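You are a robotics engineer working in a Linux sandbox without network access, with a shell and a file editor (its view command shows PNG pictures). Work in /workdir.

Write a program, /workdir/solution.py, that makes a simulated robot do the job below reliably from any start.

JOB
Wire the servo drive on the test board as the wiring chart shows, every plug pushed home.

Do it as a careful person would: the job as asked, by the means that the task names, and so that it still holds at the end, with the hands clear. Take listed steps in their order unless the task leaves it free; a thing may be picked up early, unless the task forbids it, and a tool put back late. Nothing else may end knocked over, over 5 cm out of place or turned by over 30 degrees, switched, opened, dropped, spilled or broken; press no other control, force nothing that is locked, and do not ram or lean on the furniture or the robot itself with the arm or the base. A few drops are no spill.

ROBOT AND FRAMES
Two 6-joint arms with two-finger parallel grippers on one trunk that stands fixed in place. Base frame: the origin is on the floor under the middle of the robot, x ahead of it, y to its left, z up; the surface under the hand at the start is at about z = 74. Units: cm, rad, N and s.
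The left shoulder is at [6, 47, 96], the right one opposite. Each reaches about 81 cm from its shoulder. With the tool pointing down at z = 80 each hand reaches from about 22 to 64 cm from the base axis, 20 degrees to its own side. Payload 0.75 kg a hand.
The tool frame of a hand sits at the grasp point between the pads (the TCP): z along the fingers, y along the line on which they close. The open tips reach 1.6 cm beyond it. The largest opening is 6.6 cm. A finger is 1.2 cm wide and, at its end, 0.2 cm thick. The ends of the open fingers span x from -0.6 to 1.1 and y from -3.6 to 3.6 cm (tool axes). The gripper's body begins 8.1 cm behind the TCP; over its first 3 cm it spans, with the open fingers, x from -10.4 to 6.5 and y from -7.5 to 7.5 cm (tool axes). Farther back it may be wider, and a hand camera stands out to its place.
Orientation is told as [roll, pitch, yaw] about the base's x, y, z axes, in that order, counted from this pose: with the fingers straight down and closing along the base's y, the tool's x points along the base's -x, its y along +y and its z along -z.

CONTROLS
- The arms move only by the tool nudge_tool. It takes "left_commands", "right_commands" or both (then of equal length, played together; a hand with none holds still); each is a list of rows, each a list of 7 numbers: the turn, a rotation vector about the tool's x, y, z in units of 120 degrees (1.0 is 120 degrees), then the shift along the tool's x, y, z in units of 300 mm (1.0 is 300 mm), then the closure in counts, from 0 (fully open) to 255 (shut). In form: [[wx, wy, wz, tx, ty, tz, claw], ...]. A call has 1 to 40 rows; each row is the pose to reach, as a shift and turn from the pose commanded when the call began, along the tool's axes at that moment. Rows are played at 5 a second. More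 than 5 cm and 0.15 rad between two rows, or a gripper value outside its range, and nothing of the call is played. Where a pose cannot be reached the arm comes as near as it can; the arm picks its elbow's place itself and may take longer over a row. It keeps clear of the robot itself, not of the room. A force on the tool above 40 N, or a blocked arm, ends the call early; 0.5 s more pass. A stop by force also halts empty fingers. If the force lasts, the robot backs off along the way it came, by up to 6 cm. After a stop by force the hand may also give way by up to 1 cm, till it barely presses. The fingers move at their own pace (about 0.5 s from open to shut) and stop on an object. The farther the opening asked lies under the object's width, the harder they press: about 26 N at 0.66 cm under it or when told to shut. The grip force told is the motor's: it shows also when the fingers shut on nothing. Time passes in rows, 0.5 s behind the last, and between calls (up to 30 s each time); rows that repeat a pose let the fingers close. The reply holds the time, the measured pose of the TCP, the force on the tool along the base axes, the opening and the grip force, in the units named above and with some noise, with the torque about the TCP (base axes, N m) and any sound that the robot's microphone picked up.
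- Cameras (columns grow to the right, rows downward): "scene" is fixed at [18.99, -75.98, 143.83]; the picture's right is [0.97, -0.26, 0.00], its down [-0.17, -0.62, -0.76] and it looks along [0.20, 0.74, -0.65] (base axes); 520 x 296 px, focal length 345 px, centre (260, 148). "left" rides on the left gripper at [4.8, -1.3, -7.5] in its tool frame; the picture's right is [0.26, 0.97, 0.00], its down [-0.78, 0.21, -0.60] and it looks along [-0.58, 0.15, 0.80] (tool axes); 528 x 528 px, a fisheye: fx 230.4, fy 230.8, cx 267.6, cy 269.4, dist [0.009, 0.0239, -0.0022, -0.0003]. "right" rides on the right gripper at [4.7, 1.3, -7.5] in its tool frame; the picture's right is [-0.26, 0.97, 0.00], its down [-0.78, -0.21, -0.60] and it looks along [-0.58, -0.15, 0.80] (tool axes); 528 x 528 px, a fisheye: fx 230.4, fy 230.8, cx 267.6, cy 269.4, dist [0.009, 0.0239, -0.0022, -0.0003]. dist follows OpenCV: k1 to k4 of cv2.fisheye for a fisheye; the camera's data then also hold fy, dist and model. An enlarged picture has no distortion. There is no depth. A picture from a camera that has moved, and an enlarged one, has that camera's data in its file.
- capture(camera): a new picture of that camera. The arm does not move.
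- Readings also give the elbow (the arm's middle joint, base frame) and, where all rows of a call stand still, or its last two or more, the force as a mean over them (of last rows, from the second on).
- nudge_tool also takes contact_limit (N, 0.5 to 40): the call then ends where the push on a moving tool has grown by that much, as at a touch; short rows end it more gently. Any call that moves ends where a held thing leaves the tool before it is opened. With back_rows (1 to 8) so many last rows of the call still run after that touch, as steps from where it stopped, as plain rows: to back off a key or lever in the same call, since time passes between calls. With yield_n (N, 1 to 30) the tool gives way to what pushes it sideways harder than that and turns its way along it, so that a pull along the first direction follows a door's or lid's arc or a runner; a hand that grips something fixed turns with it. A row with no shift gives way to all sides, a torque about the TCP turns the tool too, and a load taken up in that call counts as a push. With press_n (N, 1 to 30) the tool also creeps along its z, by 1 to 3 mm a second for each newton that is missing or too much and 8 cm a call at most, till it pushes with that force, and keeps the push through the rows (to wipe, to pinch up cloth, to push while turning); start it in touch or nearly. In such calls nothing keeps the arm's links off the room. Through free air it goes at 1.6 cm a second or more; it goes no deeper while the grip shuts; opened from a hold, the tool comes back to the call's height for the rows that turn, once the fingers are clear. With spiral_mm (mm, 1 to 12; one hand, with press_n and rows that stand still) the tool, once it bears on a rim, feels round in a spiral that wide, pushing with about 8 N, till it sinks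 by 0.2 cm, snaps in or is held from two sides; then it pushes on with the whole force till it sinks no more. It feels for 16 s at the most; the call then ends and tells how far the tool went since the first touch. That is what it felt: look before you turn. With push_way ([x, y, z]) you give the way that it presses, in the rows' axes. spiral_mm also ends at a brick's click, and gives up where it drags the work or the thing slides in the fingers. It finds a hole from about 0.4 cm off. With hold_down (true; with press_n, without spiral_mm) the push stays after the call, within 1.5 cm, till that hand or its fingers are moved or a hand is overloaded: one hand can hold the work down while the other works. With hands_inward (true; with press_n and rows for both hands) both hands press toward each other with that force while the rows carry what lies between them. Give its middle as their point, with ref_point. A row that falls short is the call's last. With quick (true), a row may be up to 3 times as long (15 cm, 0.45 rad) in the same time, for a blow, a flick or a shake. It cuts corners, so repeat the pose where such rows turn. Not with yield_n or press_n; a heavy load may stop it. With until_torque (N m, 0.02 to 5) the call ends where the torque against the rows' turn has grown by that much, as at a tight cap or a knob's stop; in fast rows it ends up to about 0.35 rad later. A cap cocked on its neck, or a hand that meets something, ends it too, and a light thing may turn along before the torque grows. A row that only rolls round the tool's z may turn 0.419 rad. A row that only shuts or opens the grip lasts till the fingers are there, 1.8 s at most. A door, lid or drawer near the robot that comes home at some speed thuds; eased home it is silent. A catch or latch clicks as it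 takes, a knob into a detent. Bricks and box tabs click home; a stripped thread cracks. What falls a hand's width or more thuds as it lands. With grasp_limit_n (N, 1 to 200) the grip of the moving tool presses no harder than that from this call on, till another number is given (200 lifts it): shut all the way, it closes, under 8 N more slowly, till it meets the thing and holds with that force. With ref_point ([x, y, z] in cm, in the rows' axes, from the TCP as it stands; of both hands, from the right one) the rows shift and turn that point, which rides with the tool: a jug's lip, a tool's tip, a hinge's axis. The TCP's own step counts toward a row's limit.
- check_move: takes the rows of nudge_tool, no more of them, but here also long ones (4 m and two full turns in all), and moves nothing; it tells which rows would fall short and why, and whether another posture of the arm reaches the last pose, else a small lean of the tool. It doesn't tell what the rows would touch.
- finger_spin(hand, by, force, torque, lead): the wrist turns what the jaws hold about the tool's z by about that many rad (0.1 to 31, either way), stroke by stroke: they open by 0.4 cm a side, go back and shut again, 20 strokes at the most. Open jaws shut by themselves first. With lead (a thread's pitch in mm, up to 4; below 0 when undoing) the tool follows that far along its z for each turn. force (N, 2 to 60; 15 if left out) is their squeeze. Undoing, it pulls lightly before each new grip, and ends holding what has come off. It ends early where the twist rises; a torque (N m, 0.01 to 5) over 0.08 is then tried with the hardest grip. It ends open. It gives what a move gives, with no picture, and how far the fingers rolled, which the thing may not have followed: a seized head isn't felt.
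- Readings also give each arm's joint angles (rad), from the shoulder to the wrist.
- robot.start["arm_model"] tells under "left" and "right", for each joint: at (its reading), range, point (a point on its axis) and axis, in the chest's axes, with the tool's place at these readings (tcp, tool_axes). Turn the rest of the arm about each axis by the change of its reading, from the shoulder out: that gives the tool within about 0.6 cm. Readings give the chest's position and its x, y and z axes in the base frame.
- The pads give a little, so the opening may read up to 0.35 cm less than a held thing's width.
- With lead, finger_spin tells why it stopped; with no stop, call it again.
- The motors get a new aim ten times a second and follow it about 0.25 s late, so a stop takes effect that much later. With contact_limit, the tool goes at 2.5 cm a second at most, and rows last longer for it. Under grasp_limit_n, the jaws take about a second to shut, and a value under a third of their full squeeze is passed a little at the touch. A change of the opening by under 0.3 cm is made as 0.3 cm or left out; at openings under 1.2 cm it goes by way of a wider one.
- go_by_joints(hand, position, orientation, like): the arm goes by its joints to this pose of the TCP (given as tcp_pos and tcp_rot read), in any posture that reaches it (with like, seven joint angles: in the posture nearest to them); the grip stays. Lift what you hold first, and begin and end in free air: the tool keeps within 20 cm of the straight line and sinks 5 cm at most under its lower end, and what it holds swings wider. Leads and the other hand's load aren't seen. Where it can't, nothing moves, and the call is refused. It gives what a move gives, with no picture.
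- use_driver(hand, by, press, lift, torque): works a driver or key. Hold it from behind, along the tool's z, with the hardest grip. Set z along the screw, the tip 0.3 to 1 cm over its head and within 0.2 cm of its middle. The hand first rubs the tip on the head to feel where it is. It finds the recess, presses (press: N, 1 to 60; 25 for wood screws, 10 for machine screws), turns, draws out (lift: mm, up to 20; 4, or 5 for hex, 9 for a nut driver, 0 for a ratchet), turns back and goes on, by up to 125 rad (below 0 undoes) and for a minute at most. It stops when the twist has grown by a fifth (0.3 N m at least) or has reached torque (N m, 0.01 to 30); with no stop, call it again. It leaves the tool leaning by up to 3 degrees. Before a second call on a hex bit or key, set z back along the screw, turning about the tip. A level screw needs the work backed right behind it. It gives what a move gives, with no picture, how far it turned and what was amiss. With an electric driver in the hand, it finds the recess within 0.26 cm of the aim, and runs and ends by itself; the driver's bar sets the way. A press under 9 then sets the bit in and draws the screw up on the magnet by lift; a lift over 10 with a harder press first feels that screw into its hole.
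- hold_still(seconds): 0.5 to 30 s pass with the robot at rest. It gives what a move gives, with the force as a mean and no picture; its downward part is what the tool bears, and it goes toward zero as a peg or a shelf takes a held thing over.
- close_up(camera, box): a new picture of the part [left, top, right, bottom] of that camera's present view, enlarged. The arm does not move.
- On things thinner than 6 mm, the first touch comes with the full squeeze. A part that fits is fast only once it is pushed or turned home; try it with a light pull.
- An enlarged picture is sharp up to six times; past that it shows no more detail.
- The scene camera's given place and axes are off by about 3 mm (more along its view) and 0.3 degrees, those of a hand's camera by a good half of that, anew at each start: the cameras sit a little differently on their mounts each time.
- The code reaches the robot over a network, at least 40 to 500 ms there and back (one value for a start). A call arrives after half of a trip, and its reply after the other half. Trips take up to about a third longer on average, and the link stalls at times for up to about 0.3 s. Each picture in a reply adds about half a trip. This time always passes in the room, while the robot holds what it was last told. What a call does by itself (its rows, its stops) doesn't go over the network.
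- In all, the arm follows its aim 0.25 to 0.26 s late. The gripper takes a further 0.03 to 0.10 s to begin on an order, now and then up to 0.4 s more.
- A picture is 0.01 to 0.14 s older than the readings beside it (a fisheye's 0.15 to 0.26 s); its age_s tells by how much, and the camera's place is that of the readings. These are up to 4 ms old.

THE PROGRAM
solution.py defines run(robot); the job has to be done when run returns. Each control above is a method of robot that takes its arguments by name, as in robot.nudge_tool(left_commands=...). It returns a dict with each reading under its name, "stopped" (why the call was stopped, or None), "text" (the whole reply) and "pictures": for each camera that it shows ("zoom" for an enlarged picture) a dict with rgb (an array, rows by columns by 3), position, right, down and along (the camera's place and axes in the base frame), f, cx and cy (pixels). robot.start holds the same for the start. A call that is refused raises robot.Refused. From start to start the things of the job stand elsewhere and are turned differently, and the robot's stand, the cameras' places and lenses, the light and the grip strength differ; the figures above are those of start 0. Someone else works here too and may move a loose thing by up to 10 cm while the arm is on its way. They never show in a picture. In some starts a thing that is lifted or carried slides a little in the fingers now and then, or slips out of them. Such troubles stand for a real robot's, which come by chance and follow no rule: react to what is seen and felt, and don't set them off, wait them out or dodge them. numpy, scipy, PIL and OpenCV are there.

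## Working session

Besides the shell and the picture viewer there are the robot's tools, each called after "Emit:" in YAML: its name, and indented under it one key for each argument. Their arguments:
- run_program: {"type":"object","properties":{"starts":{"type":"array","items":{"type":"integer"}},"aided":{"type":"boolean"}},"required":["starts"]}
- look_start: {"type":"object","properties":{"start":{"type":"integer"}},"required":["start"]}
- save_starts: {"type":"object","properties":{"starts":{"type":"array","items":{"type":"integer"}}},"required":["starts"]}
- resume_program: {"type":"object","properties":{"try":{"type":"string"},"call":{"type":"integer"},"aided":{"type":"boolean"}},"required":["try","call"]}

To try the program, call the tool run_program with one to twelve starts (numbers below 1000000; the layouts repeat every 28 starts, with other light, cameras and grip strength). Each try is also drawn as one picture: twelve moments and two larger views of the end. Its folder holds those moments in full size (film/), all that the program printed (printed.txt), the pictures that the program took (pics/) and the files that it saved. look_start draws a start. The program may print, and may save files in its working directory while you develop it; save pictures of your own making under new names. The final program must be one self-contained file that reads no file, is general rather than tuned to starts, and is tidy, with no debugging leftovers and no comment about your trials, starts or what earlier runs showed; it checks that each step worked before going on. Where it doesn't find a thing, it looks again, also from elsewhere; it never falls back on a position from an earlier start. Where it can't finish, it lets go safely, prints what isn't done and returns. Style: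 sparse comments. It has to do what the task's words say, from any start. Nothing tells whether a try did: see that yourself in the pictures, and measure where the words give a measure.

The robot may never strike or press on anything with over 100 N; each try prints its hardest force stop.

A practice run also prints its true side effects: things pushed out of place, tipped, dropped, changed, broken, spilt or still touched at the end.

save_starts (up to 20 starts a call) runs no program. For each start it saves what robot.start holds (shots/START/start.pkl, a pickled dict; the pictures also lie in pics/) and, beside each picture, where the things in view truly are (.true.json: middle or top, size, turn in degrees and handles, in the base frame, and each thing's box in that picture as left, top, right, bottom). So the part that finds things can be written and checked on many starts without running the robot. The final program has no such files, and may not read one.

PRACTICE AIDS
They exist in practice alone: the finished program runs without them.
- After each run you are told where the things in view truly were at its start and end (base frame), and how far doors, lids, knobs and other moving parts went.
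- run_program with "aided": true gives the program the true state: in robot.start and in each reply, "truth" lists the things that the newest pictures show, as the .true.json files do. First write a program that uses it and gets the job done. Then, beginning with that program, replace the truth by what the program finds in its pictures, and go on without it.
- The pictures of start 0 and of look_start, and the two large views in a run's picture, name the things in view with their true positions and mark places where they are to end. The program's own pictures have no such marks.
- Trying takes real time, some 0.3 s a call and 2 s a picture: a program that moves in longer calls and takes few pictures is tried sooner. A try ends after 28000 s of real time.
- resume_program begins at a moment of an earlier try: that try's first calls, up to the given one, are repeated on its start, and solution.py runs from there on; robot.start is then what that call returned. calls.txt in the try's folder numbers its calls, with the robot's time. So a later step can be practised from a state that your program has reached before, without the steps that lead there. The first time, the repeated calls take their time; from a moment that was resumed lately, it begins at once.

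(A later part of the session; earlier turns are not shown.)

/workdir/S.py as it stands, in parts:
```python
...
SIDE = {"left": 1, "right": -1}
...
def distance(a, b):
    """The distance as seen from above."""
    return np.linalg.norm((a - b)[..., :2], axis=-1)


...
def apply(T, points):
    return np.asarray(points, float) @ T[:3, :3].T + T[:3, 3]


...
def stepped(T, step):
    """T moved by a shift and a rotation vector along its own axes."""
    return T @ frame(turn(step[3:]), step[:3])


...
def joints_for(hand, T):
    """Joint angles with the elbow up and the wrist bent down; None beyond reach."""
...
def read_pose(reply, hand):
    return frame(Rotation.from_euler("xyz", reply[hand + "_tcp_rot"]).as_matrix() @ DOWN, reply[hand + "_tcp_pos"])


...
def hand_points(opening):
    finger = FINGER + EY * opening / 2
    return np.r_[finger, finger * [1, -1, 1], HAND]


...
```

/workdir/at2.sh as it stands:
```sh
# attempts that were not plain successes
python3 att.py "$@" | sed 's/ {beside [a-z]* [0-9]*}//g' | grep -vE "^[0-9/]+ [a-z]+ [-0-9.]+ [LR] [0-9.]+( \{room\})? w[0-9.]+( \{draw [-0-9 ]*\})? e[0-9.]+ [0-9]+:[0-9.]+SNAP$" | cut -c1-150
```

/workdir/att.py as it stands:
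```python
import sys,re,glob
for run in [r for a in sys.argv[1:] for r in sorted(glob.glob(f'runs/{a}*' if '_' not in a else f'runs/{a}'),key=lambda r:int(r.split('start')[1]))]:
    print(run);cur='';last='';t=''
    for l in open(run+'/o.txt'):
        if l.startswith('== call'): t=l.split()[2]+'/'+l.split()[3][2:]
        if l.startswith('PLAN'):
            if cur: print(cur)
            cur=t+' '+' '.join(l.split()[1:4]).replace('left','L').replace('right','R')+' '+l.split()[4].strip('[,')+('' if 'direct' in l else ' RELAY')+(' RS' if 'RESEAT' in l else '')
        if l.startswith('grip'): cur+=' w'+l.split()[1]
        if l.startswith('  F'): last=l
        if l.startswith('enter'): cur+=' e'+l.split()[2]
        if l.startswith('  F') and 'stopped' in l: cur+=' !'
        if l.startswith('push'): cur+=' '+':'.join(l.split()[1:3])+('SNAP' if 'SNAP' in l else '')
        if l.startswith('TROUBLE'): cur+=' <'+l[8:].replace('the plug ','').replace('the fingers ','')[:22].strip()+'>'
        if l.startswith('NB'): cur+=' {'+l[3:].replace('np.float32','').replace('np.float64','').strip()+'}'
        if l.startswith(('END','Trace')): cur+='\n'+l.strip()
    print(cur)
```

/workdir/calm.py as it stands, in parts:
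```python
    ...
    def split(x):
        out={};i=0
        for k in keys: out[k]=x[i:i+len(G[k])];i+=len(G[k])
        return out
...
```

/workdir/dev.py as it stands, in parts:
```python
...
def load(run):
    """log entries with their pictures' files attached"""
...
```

Emit:
run_program:
  starts: [36,37,38,39,40,41,42,43,44,45,50,51]
  aided: true

```text
start 36: the program ran to its end; ended at 1076 s after 697 calls; force stops 0; side effects: none; picture: runs/028_start36/film.png
truly, at the start (base frame, cm): black lead middle [40.7, 7.0, 74.3]; black plug middle [41.8, 26.3, 74.7], turned -3.0 degrees; black plug middle [39.5, -12.3, 74.7], turned 177.0 degrees; yellow lead middle [32.9, 2.0, 74.3]; yellow plug middle [30.5, 21.2, 74.7], turned 7.0 degrees; yellow plug middle [35.3, -17.1, 74.7], turned -172.0 degrees; blue lead middle [36.3, 13.2, 74.4]; blue plug middle [37.2, 32.6, 74.8], turned -3.0 degrees; blue plug middle [35.3, -6.1, 74.8], turned 179.0 degrees; green lead middle [31.3, -7.5, 74.4]; green plug middle [30.1, 12.0, 74.8], turned 3.0 degrees; green plug middle [32.3, -27.1, 74.8], turned -177.0 degrees; red lead middle [26.4, 9.7, 74.3]; red plug middle [27.0, 35.9, 74.8], turned -2.0 degrees; red plug middle [25.6, -16.4, 74.8], turned 179.0 degrees
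truly, at the end (base frame, cm): black lead middle [36.4, 20.4, 76.0]; black plug middle [45.8, 29.5, 78.2], turned -90.0 degrees; black plug middle [45.8, 12.8, 78.2], turned -90.0 degrees; yellow lead middle [37.2, 18.4, 76.2]; yellow plug middle [45.8, 24.5, 78.2], turned -89.0 degrees; yellow plug middle [45.8, 8.2, 78.2], turned -90.0 degrees; blue lead middle [36.7, -13.1, 76.6]; blue plug middle [45.8, -15.5, 78.2], turned -90.0 degrees; blue plug middle [45.8, -5.6, 78.2], turned 90.0 degrees; green lead middle [37.0, -12.3, 76.8]; green plug middle [45.8, -1.0, 78.2], turned -91.0 degrees; green plug middle [45.8, -23.5, 78.2], turned 96.0 degrees; red lead middle [35.5, -14.1, 76.2]; red plug middle [45.8, 3.6, 78.2], turned 91.0 degrees; red plug middle [45.8, -32.0, 78.2], turned 89.0 degrees

start 37: the program ran to its end; ended at 1284 s after 651 calls; force stops 0; side effects: none; picture: runs/028_start37/film.png
truly, at the start (base frame, cm): black lead middle [41.2, 0.8, 74.3]; black plug middle [40.0, 20.0, 74.7], turned 2.0 degrees; black plug middle [43.8, -18.3, 74.7], turned -167.0 degrees; yellow lead middle [41.4, -21.0, 74.3]; yellow plug middle [43.8, -1.8, 74.7], turned -7.0 degrees; yellow plug middle [38.9, -40.1, 74.7], turned 173.0 degrees; blue lead middle [33.1, 3.1, 74.4]; blue plug middle [33.0, 22.5, 74.8], turned 0.0 degrees; blue plug middle [32.9, -16.2, 74.8], turned 180.0 degrees; green lead middle [28.2, -14.7, 74.4]; green plug middle [30.4, 4.8, 74.8], turned -7.0 degrees; green plug middle [25.6, -34.1, 74.8], turned 173.0 degrees; red lead middle [26.1, 0.8, 74.3]; red plug middle [29.0, 26.8, 74.8], turned -7.0 degrees; red plug middle [22.9, -25.2, 74.8], turned 173.0 degrees; wiring chart middle [69.6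, -13.2, 87.3], turned -88.0 degrees
truly, at the end (base frame, cm): black lead middle [37.9, 14.1, 76.1]; black plug middle [45.8, 19.5, 78.2], turned -90.0 degrees; black plug middle [45.8, 2.8, 78.2], turned -90.0 degrees; yellow lead middle [36.2, 6.5, 76.8]; yellow plug middle [45.8, 14.5, 78.2], turned 90.0 degrees; yellow plug middle [45.8, -1.8, 78.2], turned 90.0 degrees; blue lead middle [35.8, -20.3, 76.2]; blue plug middle [45.8, -15.6, 78.2], turned -91.0 degrees; blue plug middle [45.8, -25.5, 78.2], turned -90.0 degrees; green lead middle [37.1, -22.3, 76.1]; green plug middle [45.8, -11.0, 78.2], turned -90.0 degrees; green plug middle [45.8, -33.5, 78.2], turned -90.0 degrees; red lead middle [35.9, -24.3, 75.7]; red plug middle [45.8, -6.4, 78.2], turned -90.0 degrees; red plug middle [45.8, -42.0, 78.2], turned -90.0 degrees; wiring chart middle [69.6, -13.2, 87.3], turned -88.0 degrees

start 38: the program ran to its end; ended at 935 s after 526 calls; force stops 0; side effects: none; picture: runs/028_start38/film.png
truly, at the start (base frame, cm): black lead middle [42.8, 3.2, 74.3]; black plug middle [41.9, 22.5, 74.7], turned 3.0 degrees; black plug middle [43.6, -16.0, 74.7], turned -177.0 degrees; yellow lead middle [38.5, -16.0, 74.3]; yellow plug middle [36.1, 3.2, 74.7], turned 7.0 degrees; yellow plug middle [40.8, -35.1, 74.7], turned -173.0 degrees; blue lead middle [32.5, 6.6, 74.4]; blue plug middle [33.2, 25.9, 74.8], turned -2.0 degrees; blue plug middle [31.6, -12.8, 74.8], turned 179.0 degrees; green lead middle [28.3, -19.2, 74.4]; green plug middle [24.9, -0.2, 74.8], turned 21.0 degrees; green plug middle [27.6, -38.8, 74.8], turned 176.0 degrees; red lead middle [31.4, 1.1, 74.3]; red plug middle [29.2, 27.2, 74.8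], turned 4.0 degrees; red plug middle [33.2, -25.0, 74.8], turned -175.0 degrees
truly, at the end (base frame, cm): black lead middle [36.2, 16.1, 76.1]; black plug middle [45.8, 24.5, 78.2], turned -90.0 degrees; black plug middle [45.8, 7.8, 78.2], turned -90.0 degrees; yellow lead middle [36.1, 11.1, 76.3]; yellow plug middle [45.8, 19.5, 78.2], turned -90.0 degrees; yellow plug middle [45.8, 3.2, 78.2], turned -90.0 degrees; blue lead middle [37.1, -19.6, 76.2]; blue plug middle [45.8, -10.6, 78.2], turned -89.0 degrees; blue plug middle [45.8, -20.6, 78.2], turned -87.0 degrees; green lead middle [37.4, -19.2, 77.0]; green plug middle [45.8, -6.1, 78.2], turned -87.0 degrees; green plug middle [45.8, -28.5, 78.2], turned -89.0 degrees; red lead middle [35.7, -19.5, 75.8]; red plug middle [45.8, -1.4, 78.2], turned -90.0 degrees; red plug middle [45.8, -37.0, 78.2], turned -90.0 degrees

start 39: the program ran to its end; ended at 923 s after 491 calls; force stops 0; side effects: none; picture: runs/028_start39/film.png
truly, at the start (base frame, cm): black lead middle [45.8, 8.3, 74.3]; black plug middle [44.2, 27.6, 74.7], turned 4.0 degrees; black plug middle [47.3, -10.9, 74.7], turned -175.0 degrees; yellow lead middle [40.9, -9.8, 74.3]; yellow plug middle [43.2, 9.4, 74.7], turned -6.0 degrees; yellow plug middle [38.3, -28.9, 74.7], turned 172.0 degrees; blue lead middle [45.0, 0.1, 74.4]; blue plug middle [43.7, 19.4, 74.8], turned 4.0 degrees; blue plug middle [46.0, -19.2, 74.8], turned -177.0 degrees; green lead middle [34.5, -4.7, 74.4]; green plug middle [35.4, 14.9, 74.8], turned -3.0 degrees; green plug middle [33.3, -24.3, 74.8], turned 177.0 degrees; red lead middle [29.8, 7.7, 74.3]; red plug middle [29.6, 33.9, 74.8], turned 0.0 degrees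; red plug middle [29.7, -18.4, 74.8], turned -180.0 degrees
truly, at the end (base frame, cm): black lead middle [41.1, 21.1, 76.1]; black plug middle [50.8, 29.5, 78.2], turned -90.0 degrees; black plug middle [50.8, 12.8, 78.2], turned -91.0 degrees; yellow lead middle [41.2, 16.0, 76.1]; yellow plug middle [50.8, 24.5, 78.2], turned -90.0 degrees; yellow plug middle [50.8, 8.2, 78.2], turned -90.0 degrees; blue lead middle [40.6, -10.7, 76.3]; blue plug middle [50.8, -5.6, 78.2], turned -91.0 degrees; blue plug middle [50.8, -15.5, 78.2], turned -90.0 degrees; green lead middle [41.9, -12.3, 77.0]; green plug middle [50.8, -1.0, 78.2], turned -91.0 degrees; green plug middle [50.8, -23.5, 78.2], turned -93.0 degrees; red lead middle [40.4, -14.3, 76.4]; red plug middle [50.8, 3.6, 78.3], turned -89.0 degrees; red plug middle [50.8, -32.0, 78.2], turned -90.0 degrees

start 40: the program ran to its end; ended at 874 s after 500 calls; force stops 0; side effects: none; picture: runs/028_start40/film.png
truly, at the start (base frame, cm): black lead middle [40.8, 9.0, 74.3]; black plug middle [43.6, 28.1, 74.7], turned -9.0 degrees; black plug middle [37.9, -10.1, 74.7], turned 171.0 degrees; yellow lead middle [46.4, 4.7, 74.3]; yellow plug middle [48.8, 23.8, 74.7], turned -6.0 degrees; yellow plug middle [44.4, -14.4, 74.7], turned 173.0 degrees; blue lead middle [47.3, 19.4, 74.5]; blue plug middle [45.2, 38.6, 74.8], turned 5.0 degrees; blue plug middle [49.2, 0.2, 74.8], turned 179.0 degrees; green lead middle [37.9, -8.4, 74.7]; green plug middle [47.5, 7.9, 75.0], turned -48.0 degrees; green plug middle [35.8, -27.3, 74.8], turned -174.0 degrees; red lead middle [33.5, 16.2, 74.3]; red plug middle [36.5, 42.1, 74.8], turned -7.0 degrees; red plug middle [30.1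, -9.8, 74.8], turned 173.0 degrees; wiring chart middle [73.7, 13.2, 87.3], turned -89.0 degrees
truly, at the end (base frame, cm): black lead middle [41.2, 26.1, 76.2]; black plug middle [50.8, 34.5, 78.2], turned -90.0 degrees; black plug middle [50.8, 17.8, 78.2], turned -90.0 degrees; yellow lead middle [41.3, 21.5, 76.1]; yellow plug middle [50.8, 29.5, 78.2], turned -90.0 degrees; yellow plug middle [50.8, 13.2, 78.2], turned -91.0 degrees; blue lead middle [40.7, -5.8, 76.2]; blue plug middle [50.8, -0.6, 78.2], turned -92.0 degrees; blue plug middle [50.8, -10.5, 78.2], turned -90.0 degrees; green lead middle [42.0, -7.3, 76.3]; green plug middle [50.8, 4.0, 78.2], turned -88.0 degrees; green plug middle [50.8, -18.5, 78.2], turned -90.0 degrees; red lead middle [40.5, -9.3, 76.4]; red plug middle [50.8, 8.6, 78.3], turned -89.0 degrees; red plug middle [50.7, -27.0, 78.2], turned -90.0 degrees; wiring chart middle [73.7, 13.2, 87.3], turned -89.0 degrees

start 41: the program ran to its end; ended at 794 s after 505 calls; force stops 0; side effects: none; picture: runs/028_start41/film.png
truly, at the start (base frame, cm): black lead middle [42.5, 9.9, 74.3]; black plug middle [42.6, 29.2, 74.7], turned -1.0 degrees; black plug middle [42.3, -9.3, 74.7], turned 179.0 degrees; yellow lead middle [34.5, -14.2, 74.3]; yellow plug middle [37.9, 4.8, 74.7], turned -10.0 degrees; yellow plug middle [31.1, -33.2, 74.7], turned 170.0 degrees; blue lead middle [35.7, 6.1, 74.4]; blue plug middle [37.9, 25.3, 74.8], turned -7.0 degrees; blue plug middle [33.1, -13.1, 74.8], turned 173.0 degrees; green lead middle [27.9, -17.6, 74.4]; green plug middle [30.1, 1.9, 74.8], turned -7.0 degrees; green plug middle [25.4, -37.0, 74.8], turned 173.0 degrees; red lead middle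 [26.1, 0.3, 74.3]; red plug middle [26.3, 26.5, 74.8], turned -1.0 degrees; red plug middle [25.6, -25.8, 74.8], turned 179.0 degrees; wiring chart middle [68.3, -8.6, 87.3], turned -90.0 degrees
truly, at the end (base frame, cm): black lead middle [36.2, 16.0, 76.1]; black plug middle [45.8, 24.5, 78.2], turned -90.0 degrees; black plug middle [45.8, 7.8, 78.2], turned -90.0 degrees; yellow lead middle [36.0, 11.1, 76.3]; yellow plug middle [45.7, 19.5, 78.1], turned -90.0 degrees; yellow plug middle [45.8, 3.2, 78.2], turned -89.0 degrees; blue lead middle [35.6, -16.1, 76.2]; blue plug middle [45.8, -10.6, 78.2], turned -90.0 degrees; blue plug middle [45.8, -20.5, 78.2], turned -90.0 degrees; green lead middle [36.8, -17.3, 76.9]; green plug middle [45.8, -6.0, 78.2], turned -91.0 degrees; green plug middle [45.8, -28.5, 78.2], turned -90.0 degrees; red lead middle [35.5, -19.3, 76.3]; red plug middle [45.8, -1.4, 78.1], turned -91.0 degrees; red plug middle [45.8, -37.0, 78.2], turned -90.0 degrees; wiring chart middle [68.3, -8.6, 87.3], turned -90.0 degrees

start 42: the program ran to its end; ended at 701 s after 475 calls; force stops 1, the hardest at 40 N; side effects: none; picture: runs/028_start42/film.png
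truly, at the start (base frame, cm): black lead middle [40.8, 2.2, 74.4]; black plug middle [38.0, 21.3, 74.7], turned 8.0 degrees; black plug middle [43.6, -16.9, 74.8], turned -171.0 degrees; yellow lead middle [41.6, -14.7, 74.3]; yellow plug middle [43.9, 4.5, 74.7], turned -7.0 degrees; yellow plug middle [39.1, -33.8, 74.7], turned 173.0 degrees; blue lead middle [29.8, -2.9, 74.4]; blue plug middle [27.3, 16.3, 74.8], turned 4.0 degrees; blue plug middle [32.1, -22.0, 74.8], turned -174.0 degrees; green lead middle [30.0, -10.0, 74.5]; green plug middle [32.3, 9.4, 74.8], turned -12.0 degrees; green plug middle [29.9, -29.5, 74.8], turned -178.0 degrees; red lead middle [25.3, 0.2, 74.3]; red plug middle [26.5, 26.3, 74.8], turned -3.0 degrees; red plug middle [23.9, -26.0, 74.8], turned 177.0 degrees; wiring chart middle [69.0, -4.0, 87.3], turned -89.0 degrees
truly, at the end (base frame, cm): black lead middle [36.2, 15.9, 76.3]; black plug middle [45.8, 24.5, 78.2], turned -90.0 degrees; black plug middle [45.8, 7.8, 78.3], turned -90.0 degrees; yellow lead middle [36.2, 11.3, 76.0]; yellow plug middle [45.8, 19.5, 78.2], turned -90.0 degrees; yellow plug middle [45.8, 3.2, 78.1], turned -90.0 degrees; blue lead middle [35.6, -16.0, 76.3]; blue plug middle [45.8, -10.6, 78.2], turned -90.0 degrees; blue plug middle [45.8, -20.5, 78.2], turned -90.0 degrees; green lead middle [37.0, -17.3, 76.4]; green plug middle [45.8, -6.0, 78.2], turned -90.0 degrees; green plug middle [45.8, -28.5, 78.2], turned -91.0 degrees; red lead middle [35.5, -19.2, 76.5]; red plug middle [45.8, -1.4, 78.2], turned -91.0 degrees; red plug middle [45.8, -37.0, 78.2], turned -90.0 degrees

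start 43: the program ran to its end; ended at 980 s after 549 calls; force stops 1, the hardest at 40 N; side effects: none; picture: runs/028_start43/film.png
truly, at the start (base frame, cm): black lead middle [40.0, 6.9, 74.3]; black plug middle [38.3, 26.1, 74.7], turned 5.0 degrees; black plug middle [41.6, -12.3, 74.7], turned -175.0 degrees; yellow lead middle [36.9, -18.7, 74.3]; yellow plug middle [35.6, 0.6, 74.7], turned 4.0 degrees; yellow plug middle [38.0, -38.0, 74.7], turned -176.0 degrees; blue lead middle [34.1, 10.5, 74.4]; blue plug middle [33.5, 29.9, 74.8], turned 1.0 degrees; blue plug middle [35.6, -8.7, 74.8], turned -171.0 degrees; green lead middle [31.1, -17.7, 74.4]; green plug middle [29.6, 1.9, 74.8], turned 4.0 degrees; green plug middle [32.3, -37.2, 74.8], turned -176.0 degrees; red lead middle [31.1, 4.5, 74.3]; red plug middle [27.3, 30.4, 74.8], turned 8.0 degrees; red plug middle [34.6, -21.4, 74.8], turned -172.0 degrees
truly, at the end (base frame, cm): black lead middle [36.2, 16.1, 76.1]; black plug middle [45.8, 24.5, 78.2], turned -90.0 degrees; black plug middle [45.8, 7.8, 78.2], turned -90.0 degrees; yellow lead middle [36.1, 11.5, 76.3]; yellow plug middle [45.8, 19.5, 78.2], turned -90.0 degrees; yellow plug middle [45.8, 3.2, 78.2], turned -90.0 degrees; blue lead middle [36.0, -16.0, 76.1]; blue plug middle [45.8, -10.6, 78.2], turned 90.0 degrees; blue plug middle [45.8, -20.5, 78.2], turned 91.0 degrees; green lead middle [36.9, -17.1, 76.6]; green plug middle [45.8, -6.0, 78.2], turned -90.0 degrees; green plug middle [45.8, -28.5, 78.1], turned -91.0 degrees; red lead middle [35.4, -19.1, 76.2]; red plug middle [45.8, -1.4, 78.2], turned -91.0 degrees; red plug middle [45.7, -37.0, 78.1], turned -90.0 degrees

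start 44: the program ran to its end; ended at 878 s after 591 calls; force stops 0; side effects: none; picture: runs/028_start44/film.png
truly, at the start (base frame, cm): black lead middle [40.9, 9.8, 74.3]; black plug middle [40.0, 29.1, 74.7], turned 2.0 degrees; black plug middle [41.6, -9.5, 74.7], turned -178.0 degrees; yellow lead middle [38.6, -8.1, 74.3]; yellow plug middle [39.1, 11.2, 74.7], turned -2.0 degrees; yellow plug middle [38.0, -27.4, 74.7], turned 178.0 degrees; blue lead middle [35.5, 8.7, 74.4]; blue plug middle [35.5, 28.0, 74.8], turned 0.0 degrees; blue plug middle [35.3, -10.6, 74.8], turned 180.0 degrees; green lead middle [28.2, -10.8, 74.4]; green plug middle [27.6, 8.8, 74.8], turned 1.0 degrees; green plug middle [28.5, -30.4, 74.8], turned -179.0 degrees; red lead middle [24.3, 5.7, 74.3]; red plug middle [24.7, 31.8, 74.8], turned -1.0 degrees; red plug middle [23.7, -20.5, 74.8], turned 179.0 degrees
truly, at the end (base frame, cm): black lead middle [36.2, 16.6, 76.2]; black plug middle [45.8, 24.5, 78.2], turned -90.0 degrees; black plug middle [45.8, 7.8, 78.2], turned -90.0 degrees; yellow lead middle [36.8, 9.8, 76.3]; yellow plug middle [45.8, 19.5, 78.2], turned -90.0 degrees; yellow plug middle [45.8, 3.2, 78.2], turned -90.0 degrees; blue lead middle [35.6, -15.6, 76.3]; blue plug middle [45.8, -10.6, 78.2], turned -91.0 degrees; blue plug middle [45.8, -20.5, 78.2], turned -91.0 degrees; green lead middle [37.0, -17.2, 76.3]; green plug middle [45.8, -6.0, 78.2], turned -91.0 degrees; green plug middle [45.8, -28.5, 78.2], turned -90.0 degrees; red lead middle [35.6, -19.3, 75.9]; red plug middle [45.8, -1.4, 78.2], turned -90.0 degrees; red plug middle [45.8, -37.0, 78.1], turned -90.0 degrees; wiring chart middle [68.9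, -5.4, 87.3], turned -90.0 degrees

start 45: the program ran to its end; ended at 981 s after 519 calls; force stops 1, the hardest at 40 N; side effects: none; picture: runs/028_start45/film.png
truly, at the start (base frame, cm): black lead middle [46.1, 19.4, 74.3]; black plug middle [47.1, 38.7, 74.7], turned -4.0 degrees; black plug middle [46.1, 0.2, 74.7], turned -177.0 degrees; yellow lead middle [43.8, 9.9, 74.3]; yellow plug middle [43.1, 29.2, 74.7], turned 2.0 degrees; yellow plug middle [44.4, -9.4, 74.7], turned -177.0 degrees; blue lead middle [40.7, 23.5, 74.4]; blue plug middle [42.2, 42.8, 74.8], turned -5.0 degrees; blue plug middle [38.9, 4.3, 74.8], turned 175.0 degrees; green lead middle [29.2, 2.6, 74.4]; green plug middle [27.8, 22.2, 74.8], turned 4.0 degrees; green plug middle [30.3, -16.9, 74.8], turned -176.0 degrees; red lead middle [35.8, 17.3, 74.3]; red plug middle [32.8, 43.3, 74.8], turned 6.0 degrees; red plug middle [38.4, -8.7, 74.8], turned -174.0 degrees
truly, at the end (base frame, cm): black lead middle [41.1, 30.8, 76.3]; black plug middle [50.7, 39.5, 78.2], turned -90.0 degrees; black plug middle [50.7, 22.7, 78.3], turned -88.0 degrees; yellow lead middle [41.2, 26.1, 76.0]; yellow plug middle [50.8, 34.5, 78.1], turned -90.0 degrees; yellow plug middle [50.8, 18.2, 78.2], turned -90.0 degrees; blue lead middle [41.5, -3.6, 76.0]; blue plug middle [50.8, 4.4, 78.2], turned -89.0 degrees; blue plug middle [50.8, -5.6, 78.2], turned -88.0 degrees; green lead middle [41.9, -2.3, 76.5]; green plug middle [50.8, 9.0, 78.2], turned -90.0 degrees; green plug middle [50.8, -13.5, 78.2], turned -90.0 degrees; red lead middle [40.6, -4.3, 76.1]; red plug middle [50.8, 13.6, 78.3], turned -89.0 degrees; red plug middle [50.8, -22.0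, 78.2], turned -91.0 degrees; wiring chart middle [73.1, 11.0, 87.3], turned -90.0 degrees

start 50: the program ran to its end; ended at 808 s after 531 calls; force stops 1, the hardest at 40 N; side effects: none; picture: runs/028_start50/film.png
truly, at the start (base frame, cm): black lead middle [52.0, 11.7, 74.3]; black plug middle [52.9, 31.0, 74.7], turned -3.0 degrees; black plug middle [51.0, -7.6, 74.7], turned 177.0 degrees; yellow lead middle [44.5, -12.4, 74.4]; yellow plug middle [47.0, 6.7, 74.7], turned -5.0 degrees; yellow plug middle [41.6, -31.5, 74.7], turned 172.0 degrees; blue lead middle [46.6, -2.7, 74.3]; blue plug middle [40.2, 15.6, 74.8], turned 20.0 degrees; blue plug middle [53.1, -20.9, 74.8], turned -161.0 degrees; green lead middle [39.5, -20.9, 74.4]; green plug middle [40.4, -1.3, 74.8], turned -3.0 degrees; green plug middle [38.4, -40.5, 74.8], turned 177.0 degrees; red lead middle [35.7, -4.7, 74.3]; red plug middle [35.6, 21.4, 74.8], turned 0.0 degrees; red plug middle [35.4, -30.9, 74.8], turned 180.0 degrees
truly, at the end (base frame, cm): black lead middle [46.2, 16.0, 76.1]; black plug middle [55.8, 24.5, 78.2], turned -90.0 degrees; black plug middle [55.8, 7.8, 78.2], turned -90.0 degrees; yellow lead middle [46.1, 11.1, 76.3]; yellow plug middle [55.8, 19.5, 78.2], turned -90.0 degrees; yellow plug middle [55.8, 3.2, 78.2], turned -90.0 degrees; blue lead middle [45.6, -15.8, 76.2]; blue plug middle [55.8, -10.6, 78.2], turned -90.0 degrees; blue plug middle [55.8, -20.5, 78.2], turned -90.0 degrees; green lead middle [46.8, -17.3, 76.8]; green plug middle [55.8, -6.0, 78.2], turned -91.0 degrees; green plug middle [55.8, -28.5, 78.1], turned -90.0 degrees; red lead middle [45.4, -19.2, 76.3]; red plug middle [55.8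, -1.4, 78.2], turned -90.0 degrees; red plug middle [55.7, -37.0, 78.2], turned -91.0 degrees; wiring chart middle [79.5, -5.9, 87.3], turned -89.0 degrees

start 51: the program ran to its end; ended at 971 s after 652 calls; force stops 0; side effects: none; picture: runs/028_start51/film.png
truly, at the start (base frame, cm): black lead middle [39.9, 0.6, 74.5]; black plug middle [38.1, 19.7, 74.7], turned 3.0 degrees; black plug middle [37.6, -18.1, 74.7], turned 159.0 degrees; yellow lead middle [40.8, -7.9, 74.4]; yellow plug middle [37.5, 10.7, 74.7], turned 24.0 degrees; yellow plug middle [41.8, -27.1, 74.7], turned -176.0 degrees; blue lead middle [33.4, 6.0, 74.4]; blue plug middle [33.3, 25.3, 74.8], turned 0.0 degrees; blue plug middle [32.4, -13.2, 74.8], turned 171.0 degrees; green lead middle [30.3, -11.0, 74.4]; green plug middle [30.5, 8.6, 74.8], turned -1.0 degrees; green plug middle [29.8, -30.6, 74.8], turned 179.0 degrees; red lead middle [32.3, -0.2, 74.3]; red plug middle [29.5, 25.8, 74.8], turned 6.0 degrees; red plug middle [34.7, -26.3, 74.8], turned -175.0 degrees
truly, at the end (base frame, cm): black lead middle [36.2, 15.7, 76.3]; black plug middle [45.8, 24.5, 78.2], turned -90.0 degrees; black plug middle [45.8, 7.8, 78.2], turned -90.0 degrees; yellow lead middle [36.2, 11.9, 76.0]; yellow plug middle [45.8, 19.5, 78.2], turned -90.0 degrees; yellow plug middle [45.8, 3.2, 78.1], turned -90.0 degrees; blue lead middle [36.2, -14.8, 76.4]; blue plug middle [45.8, -10.6, 78.2], turned 89.0 degrees; blue plug middle [45.8, -20.5, 78.2], turned 90.0 degrees; green lead middle [37.0, -17.3, 76.1]; green plug middle [45.8, -6.0, 78.1], turned -91.0 degrees; green plug middle [45.8, -28.5, 78.2], turned -90.0 degrees; red lead middle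 [35.6, -19.2, 76.1]; red plug middle [45.8, -1.4, 78.2], turned -91.0 degrees; red plug middle [45.8, -37.0, 78.2], turned -90.0 degrees
```

```bash
cd /workdir && grep -l Traceback runs/028*/o.txt; sh at2.sh 028; cat runs/028*/printed.txt | head -5; grep -h "== call" runs/028_start37/o.txt | tail -1; grep examine runs/028_start36/o.txt | tail -10
```

```text
runs/028_start36
91/152 yellow 20.87 L 0.5 <another lead lies over> {search [(0.48)]}
114/187 yellow 20.87 L TOW w0.23
171/277 yellow 4.6 L 0.5 <came down on something>
195/314 red -35.53 R 0.5 w1.44 {draw -47 0} <a row fell short>
228/366 yellow 4.6 L TOW w0.23
248/397 red -35.53 R TOW w0.49
268/430 red -35.53 R 0.5 w1.44 {draw -47 0} <a row fell short> {swap 0.0}
303/480 red 0.0 R 0.15 RELAY w1.44
363/576 blue -19.12 L TOW w0.23 {swap -19.12}
383/606 blue -19.12 L TOW w0.27 {swap -19.12}
403/637 blue -19.12 L TOW w0.23
607/953 red -35.53 R TOW w0.23
END t=1076 calls 697
runs/028_start37
61/135 yellow 20.87 R 0.5 RELAY w1.5
84/183 red -35.53 R 0.5 RELAY w1.46
228/468 green -4.6 R 0.4 w1.46 e0.43 15:0.94SNAP {search [(0.79)]}
266/538 blue -19.12 L TOW w0.22
312/625 black 9.2 L 0.6 <another lead lies over>
335/672 black 9.2 L TOW w0.21
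435/873 yellow 4.6 R 0.6 w1.5 e0.34 18:0.94SNAP {search []}
471/939 blue -19.12 R TOW w0.22
509/1012 blue -19.12 R 0.5 <another lead lies over> {swap -9.2}
560/1117 blue -19.12 R TOW w0.26
END t=1283 calls 651
runs/028_start38
330/586 red -35.53 R 0.5 <another lead lies over>
351/627 red -35.53 R TOW w0.24
407/733 red 0.0 R 0.72 w1.46 <a row fell short>
438/789 red 0.0 R TOW w0.27
END t=934 calls 526
runs/028_start39
62/129 yellow 20.87 L 0.4 <another lead lies over>
124/246 yellow 20.87 L TOW w0.23
375/712 red -35.53 R 0.5 w1.49 {draw -51 0} e0.32 21:1.09SNAP {search [(1.11)]}
END t=922 calls 491
runs/028_start40
27/63 blue -19.12 R 0.0 RELAY w1.46
233/429 green -4.6 L 0.6 w1.46 e0.41 15:1.02SNAP {search [(0.67)]}
269/491 black 25.87 L 0.4 <another lead lies over> {search [(0.67)]}
294/532 black 25.87 L TOW w0.2
END t=873 calls 500
runs/028_start41
61/108 yellow 20.87 L 0.4 <another lead lies over>
84/146 yellow 20.87 R TOW w0.23
255/415 blue -9.2 R 0.5 w1.46 e0.02 e0.45 21:1.1SNAP
410/652 red 0.0 R 0.3 RELAY w1.46
END t=794 calls 505
runs/028_start42
139/219 black 9.2 L 0.5 w2.08 e0.18 e0.31 21:1.17SNAP
306/464 blue -9.2 R 0.5 {room} w1.46 e0.04 e0.45 21:1.1SNAP
END t=700 calls 475
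runs/028_start43
27/63 black 25.87 L 0.5 w2.07 e0.23 e0.36 18:1.07SNAP
72/142 black 9.2 L 0.5 w2.07 e0.37 ! 27:1.02
110/210 black 9.2 L 0.6 RS w2.07 15:1.13SNAP
173/314 yellow 4.6 L 0.5 <another lead lies over>
196/355 yellow 4.6 R TOW w0.28
401/714 red -35.53 R 0.5 <another lead lies over>
422/755 red -35.53 R TOW w0.22
END t=980 calls 549
runs/028_start44
97/156 yellow 4.6 L 0.6 {room} w1.49 e-0.08 e0.35 15:0.9SNAP
260/400 red 0.0 R 0.6 w1.46 e0.4 15:1.02SNAP {search [(0.57)]}
296/453 black 9.2 L TOW w0.22
322/498 black 9.2 L 0.5 w2.08 <another lead has come>
357/544 black 9.2 L TOW w0.19 {search [(0.43)]}
377/573 blue -19.12 R 0.5 <another lead lies over> {search [(0.45)]}
402/610 blue -19.12 R TOW w0.19
499/754 blue -9.2 R 0.15 RELAY w1.46
END t=878 calls 591
runs/028_start45
65/140 black 9.2 L 0.5 w2.11 e0.45 ! 37:1.0SNAP
186/358 blue -19.12 L 0.5 RELAY {room} w1.46
327/621 red -35.53 R 0.5 <another lead lies over>
352/669 red -35.53 R TOW w0.23
END t=980 calls 519
runs/028_start50
65/113 yellow 20.87 L 0.3 <another lead lies over>
88/148 yellow 20.87 R TOW w0.26
146/241 yellow 20.87 L 0.0 RELAY w1.52
434/682 red 0.0 R 0.72 w1.44 e0.42 ! 27:0.62
469/736 red 0.0 R 0.72 RS w1.44 21:1.16SNAP
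END t=807 calls 531
runs/028_start51
108/174 black 25.87 L 0.5 <another lead lies over> {search [(0.54)]}
131/207 black 25.87 L TOW w0.3
264/402 blue -19.12 R 0.5 <another lead lies over>
289/440 blue -19.12 R TOW w0.24
345/527 black 9.2 L TOW w0.25
367/562 blue -9.2 R 0.5 <another lead lies over>
390/594 blue -9.2 R TOW w0.16
410/625 blue -9.2 R 0.5 <another lead lies over>
435/660 blue -9.2 R TOW w0.22
END t=970 calls 652
== call 611 t=1221 cpu=88 home 10
examine red -35.53 True [ 0.12 -0.03 -0.05 -0.   -0.03 -0.  ] 0.86 0 T[1.72 0.36 0.01] 179 90
examine green -27.09 True [ 0.19  0.02 -0.19 -0.   -0.07 -0.01] 0.84 0 T[1.7  0.41 0.01] 186 91
examine blue -19.12 True [ 0.12  0.02 -0.03 -0.   -0.02  0.  ] 0.95 0 T[1.66 0.44 0.01] 0 90
examine blue -9.2 True [ 0.09  0.01  0.01  0.   -0.   -0.  ] 0.87 0 T[1.61 0.42 0.01] 180 90
examine green -4.6 True [ 0.16  0.01 -0.09 -0.   -0.04 -0.  ] 0.88 0 T[1.59 0.42 0.01] -1 90
examine red 0.0 True [ 0.09 -0.01 -0.01  0.   -0.01  0.01] 0.86 0 T[1.56 0.42 0.01] 181 90
examine yellow 4.6 True [ 0.11  0.04 -0.05 -0.   -0.02  0.  ] 0.69 0 T[1.54 0.42 0.01] 0 91
examine black 9.2 True [ 0.18  0.05 -0.17  0.   -0.06 -0.01] 0.62 0 T[1.52 0.42 0.01] 0 91
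examine yellow 20.87 True [ 0.07  0.02  0.01 -0.   -0.    0.01] 0.76 0 T[1.47 0.45 0.01] 1 91
examine black 25.87 True [ 0.19  0.04 -0.16  0.   -0.06 -0.01] 0.69 0 T[1.45 0.45 0.01] 0 91
```

View /workdir/runs/028_start36/film.png

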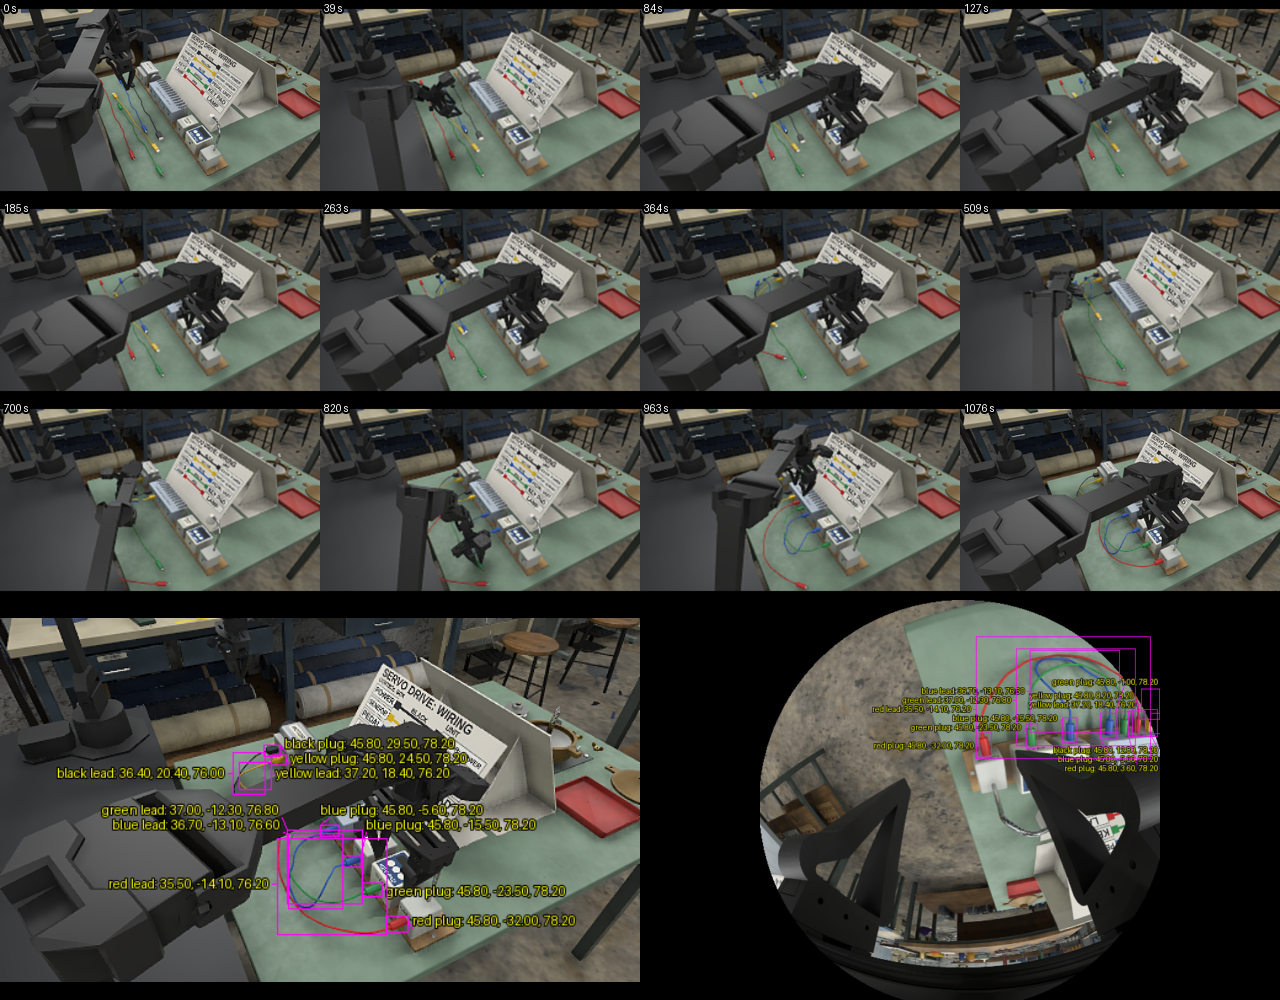

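```bash
cd /workdir && cat > rs.py <<'E'
import sys,glob,pickle,numpy as np,S
from scipy.spatial.transform import Rotation
np.set_printoptions(precision=2,suppress=True,linewidth=200)
for r in sorted(sum((glob.glob(f'runs/{n}_start*') for n in sys.argv[1:]),[])):
    log=[x for x in pickle.load(open(r+'/log.pkl','rb')) if x[0]!='note'];last=None
    for i,(n,kw,e) in enumerate(log):
        if 'out of reach' in e.get('text',''):
            h='left' if 'left_commands' in kw else 'right';rows=np.array(kw[h+'_commands'])
            print(r,i,h,len(rows),[l for l in e['text'].split('\n') if 'reach' in l], last[h+'_tcp_pos'],last[h+'_tcp_rot'],'->',e[h+'_tcp_pos'],e[h+'_tcp_rot'])
            A=S.read_pose(last,h)
            for k,row in enumerate(rows):
                T=S.stepped(A,np.r_[row[3:6]*30,row[:3]*2*np.pi/3]);q=S.joints_for(h,T)
                if k%2==0 or k==len(rows)-1: print('   ',k+1,T[:3,3],q)
        if 'left_tcp_pos' in e: last=e
E
python3 rs.py 027 028
```

```text
runs/028_start36 214 right 15 ["right hand out of reach, approached as far as the arm can: row 13 (row 13: the arm would meet the robot's body; short by 0.3 cm and 0.0 rad)"] [24.86, -12.47, 82.49] [-0.352, -0.375, -1.53] -> [24.89, -42.43, 80.7] [0.01, -0.407, -1.131]
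    1 [ 24.95 -12.4   82.38] [1.02 0.68 1.45 0.1  1.52 2.59]
    3 [ 24.95 -18.6   81.5 ] [ 0.99  0.54  1.73 -0.01  1.35  2.52]
    5 [ 24.92 -24.07  81.08] [ 0.95  0.42  1.97 -0.11  1.2   2.47]
    7 [ 24.91 -29.32  80.77] [ 0.91  0.32  2.17 -0.23  1.06  2.43]
    9 [ 24.9  -34.33  80.57] [ 0.84  0.21  2.37 -0.37  0.93  2.41]
    11 [ 24.86 -39.1   80.48] [ 0.76  0.11  2.54 -0.53  0.79  2.39]
    13 [ 24.76 -43.62  80.49] [ 0.62  0.01  2.7  -0.74  0.66  2.39]
    15 [ 24.76 -43.62  80.49] [ 0.62  0.01  2.7  -0.74  0.66  2.39]
runs/028_start36 289 right 10 ["right hand out of reach, approached as far as the arm can: row 8 (row 8: the arm would meet the robot's body; short by 0.3 cm and 0.0 rad)"] [26.96, -25.24, 81.6] [-0.129, -0.386, -0.777] -> [25.01, -42.57, 80.55] [0.012, -0.407, -1.124]
    1 [ 26.7  -25.57  80.56] [ 1.03  0.33  2.15 -0.42  0.96  2.11]
    3 [ 26.19 -30.92  80.82] [ 0.95  0.21  2.34 -0.48  0.86  2.21]
    5 [ 25.6  -36.05  80.59] [ 0.84  0.13  2.5  -0.56  0.77  2.29]
    7 [ 25.07 -41.19  80.43] [ 0.7   0.05  2.65 -0.68  0.68  2.36]
    9 [ 24.83 -43.77  80.37] [ 0.61  0.01  2.71 -0.75  0.64  2.39]
    10 [ 24.83 -43.77  80.37] [ 0.61  0.01  2.71 -0.75  0.64  2.39]
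runs/028_start38 424 right 28 ["right hand out of reach, approached as far as the arm can: row 2 (row 2: the arm can't take that pose from this posture; short by 0.5 cm and 0.052 rad)"] [30.33, -5.72, 81.78] [0.003, -0.7, 1.136] -> [30.18, -5.87, 83.75] [0.007, -0.693, 1.13]
    1 [30.48 -5.69 83.78] [ 1.    0.35  2.1   1.7   0.09 -1.81]
    3 [29.12 -7.54 83.61] [ 1.    0.32  2.08  0.42  0.23 -0.53]
    5 [ 27.38 -10.74  83.28] [ 1.    0.28  2.07  0.18  0.46 -0.3 ]
    7 [ 25.61 -14.26  83.71] [ 1.    0.25  2.06  0.09  0.7  -0.23]
    9 [ 24.59 -15.    83.16] [ 1.02  0.29  2.    0.06  0.84 -0.09]
    11 [ 25.06 -12.49  83.1 ] [1.04 0.36 1.9  0.06 0.88 0.13]
    13 [25.53 -9.97 83.04] [1.06 0.42 1.79 0.06 0.93 0.35]
    15 [26.   -7.46 82.98] [1.08 0.49 1.68 0.06 0.97 0.57]
    17 [26.48 -4.95 82.92] [1.09 0.56 1.55 0.07 1.03 0.79]
    19 [26.95 -2.43 82.86] [1.11 0.63 1.42 0.07 1.09 1.  ]
    21 [29.04 -1.64 81.68] [ 1.11  0.68  1.37 -0.04  1.05  1.16]
    23 [33.03 -1.86 80.86] [ 1.11  0.7   1.38 -0.27  0.95  1.28]
    25 [36.79 -2.08 80.83] [ 1.11  0.73  1.39 -0.53  0.89  1.44]
    27 [40.19 -2.31 81.52] [ 1.11  0.75  1.4  -0.81  0.86  1.63]
    28 [40.18 -2.4  79.73] [ 1.11  0.79  1.4  -0.83  0.84  1.67]
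```

```bash
cd /workdir && cat > rs2.py <<'E'
import sys,glob,pickle,numpy as np,S
np.set_printoptions(precision=1,suppress=True,linewidth=200)
out=[]
for r in sorted(sum((glob.glob(f'runs/{n}_start*') for n in sys.argv[1:]),[])):
    log=[x for x in pickle.load(open(r+'/log.pkl','rb')) if x[0]!='note']
    for i,(n,kw,e) in enumerate(log):
        if n=='nudge_tool':
            h='left' if 'left_commands' in kw else 'right';T=S.read_pose(e,h);P=S.apply(T,S.hand_points(e[h+'_gripper_width']))
            d=S.distance(P,S.SHOULDER*[1,S.SIDE[h],1]);k=d.argmin()
            out.append((round(d[k],1),r[5:],i,h,P[k],S.hand_points(1)[k],"robot's body" in e['text']))
out.sort(key=lambda o:o[0])
for o in out[:14]+[o for o in out[14:] if o[-1]]: print(*o)
E
python3 rs2.py 023 025 026 027 028
```

```text
11.4 028_start36 214 right [ 15.9 -41.4  86.5] [ 2.  -7.6 -7.3] True
11.4 028_start36 289 right [ 16.1 -41.7  86.4] [ 2.  -7.6 -7.3] True
11.6 026_start21 358 right [ 17.6 -47.2  86.8] [ 2.  -7.6 -7.3] False
12.1 027_start2 508 right [ 17.2 -51.7  86.9] [ 2.  -7.6 -7.3] False
12.1 028_start44 445 right [ 18.1 -47.8  86.7] [ 2.  -7.6 -7.3] False
12.2 028_start43 455 right [ 17.3 -51.4  86. ] [ 2.  -7.6 -7.3] False
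12.3 028_start37 210 right [ 18.3 -47.9  86.7] [ 2.  -7.6 -7.3] False
12.4 028_start51 330 right [ 18.2 -49.1  87.1] [ 2.  -7.6 -7.3] False
12.5 023_start10 331 right [ 17.8 -51.3  86.4] [ 2.  -7.6 -7.3] False
12.5 027_start20 406 right [ 17.6 -51.8  86.4] [ 2.  -7.6 -7.3] False
12.7 027_start7 439 right [ 17.8 -42.2  86.8] [ 2.  -7.6 -7.3] False
12.7 028_start42 288 right [ 18.7 -48.3  87.1] [ 2.  -7.6 -7.3] False
12.9 026_start19 415 right [ 18.  -51.8  86.6] [ 2.  -7.6 -7.3] False
13.0 023_start13 282 right [ 17.9 -52.2  87.1] [ 2.  -7.6 -7.3] False
```

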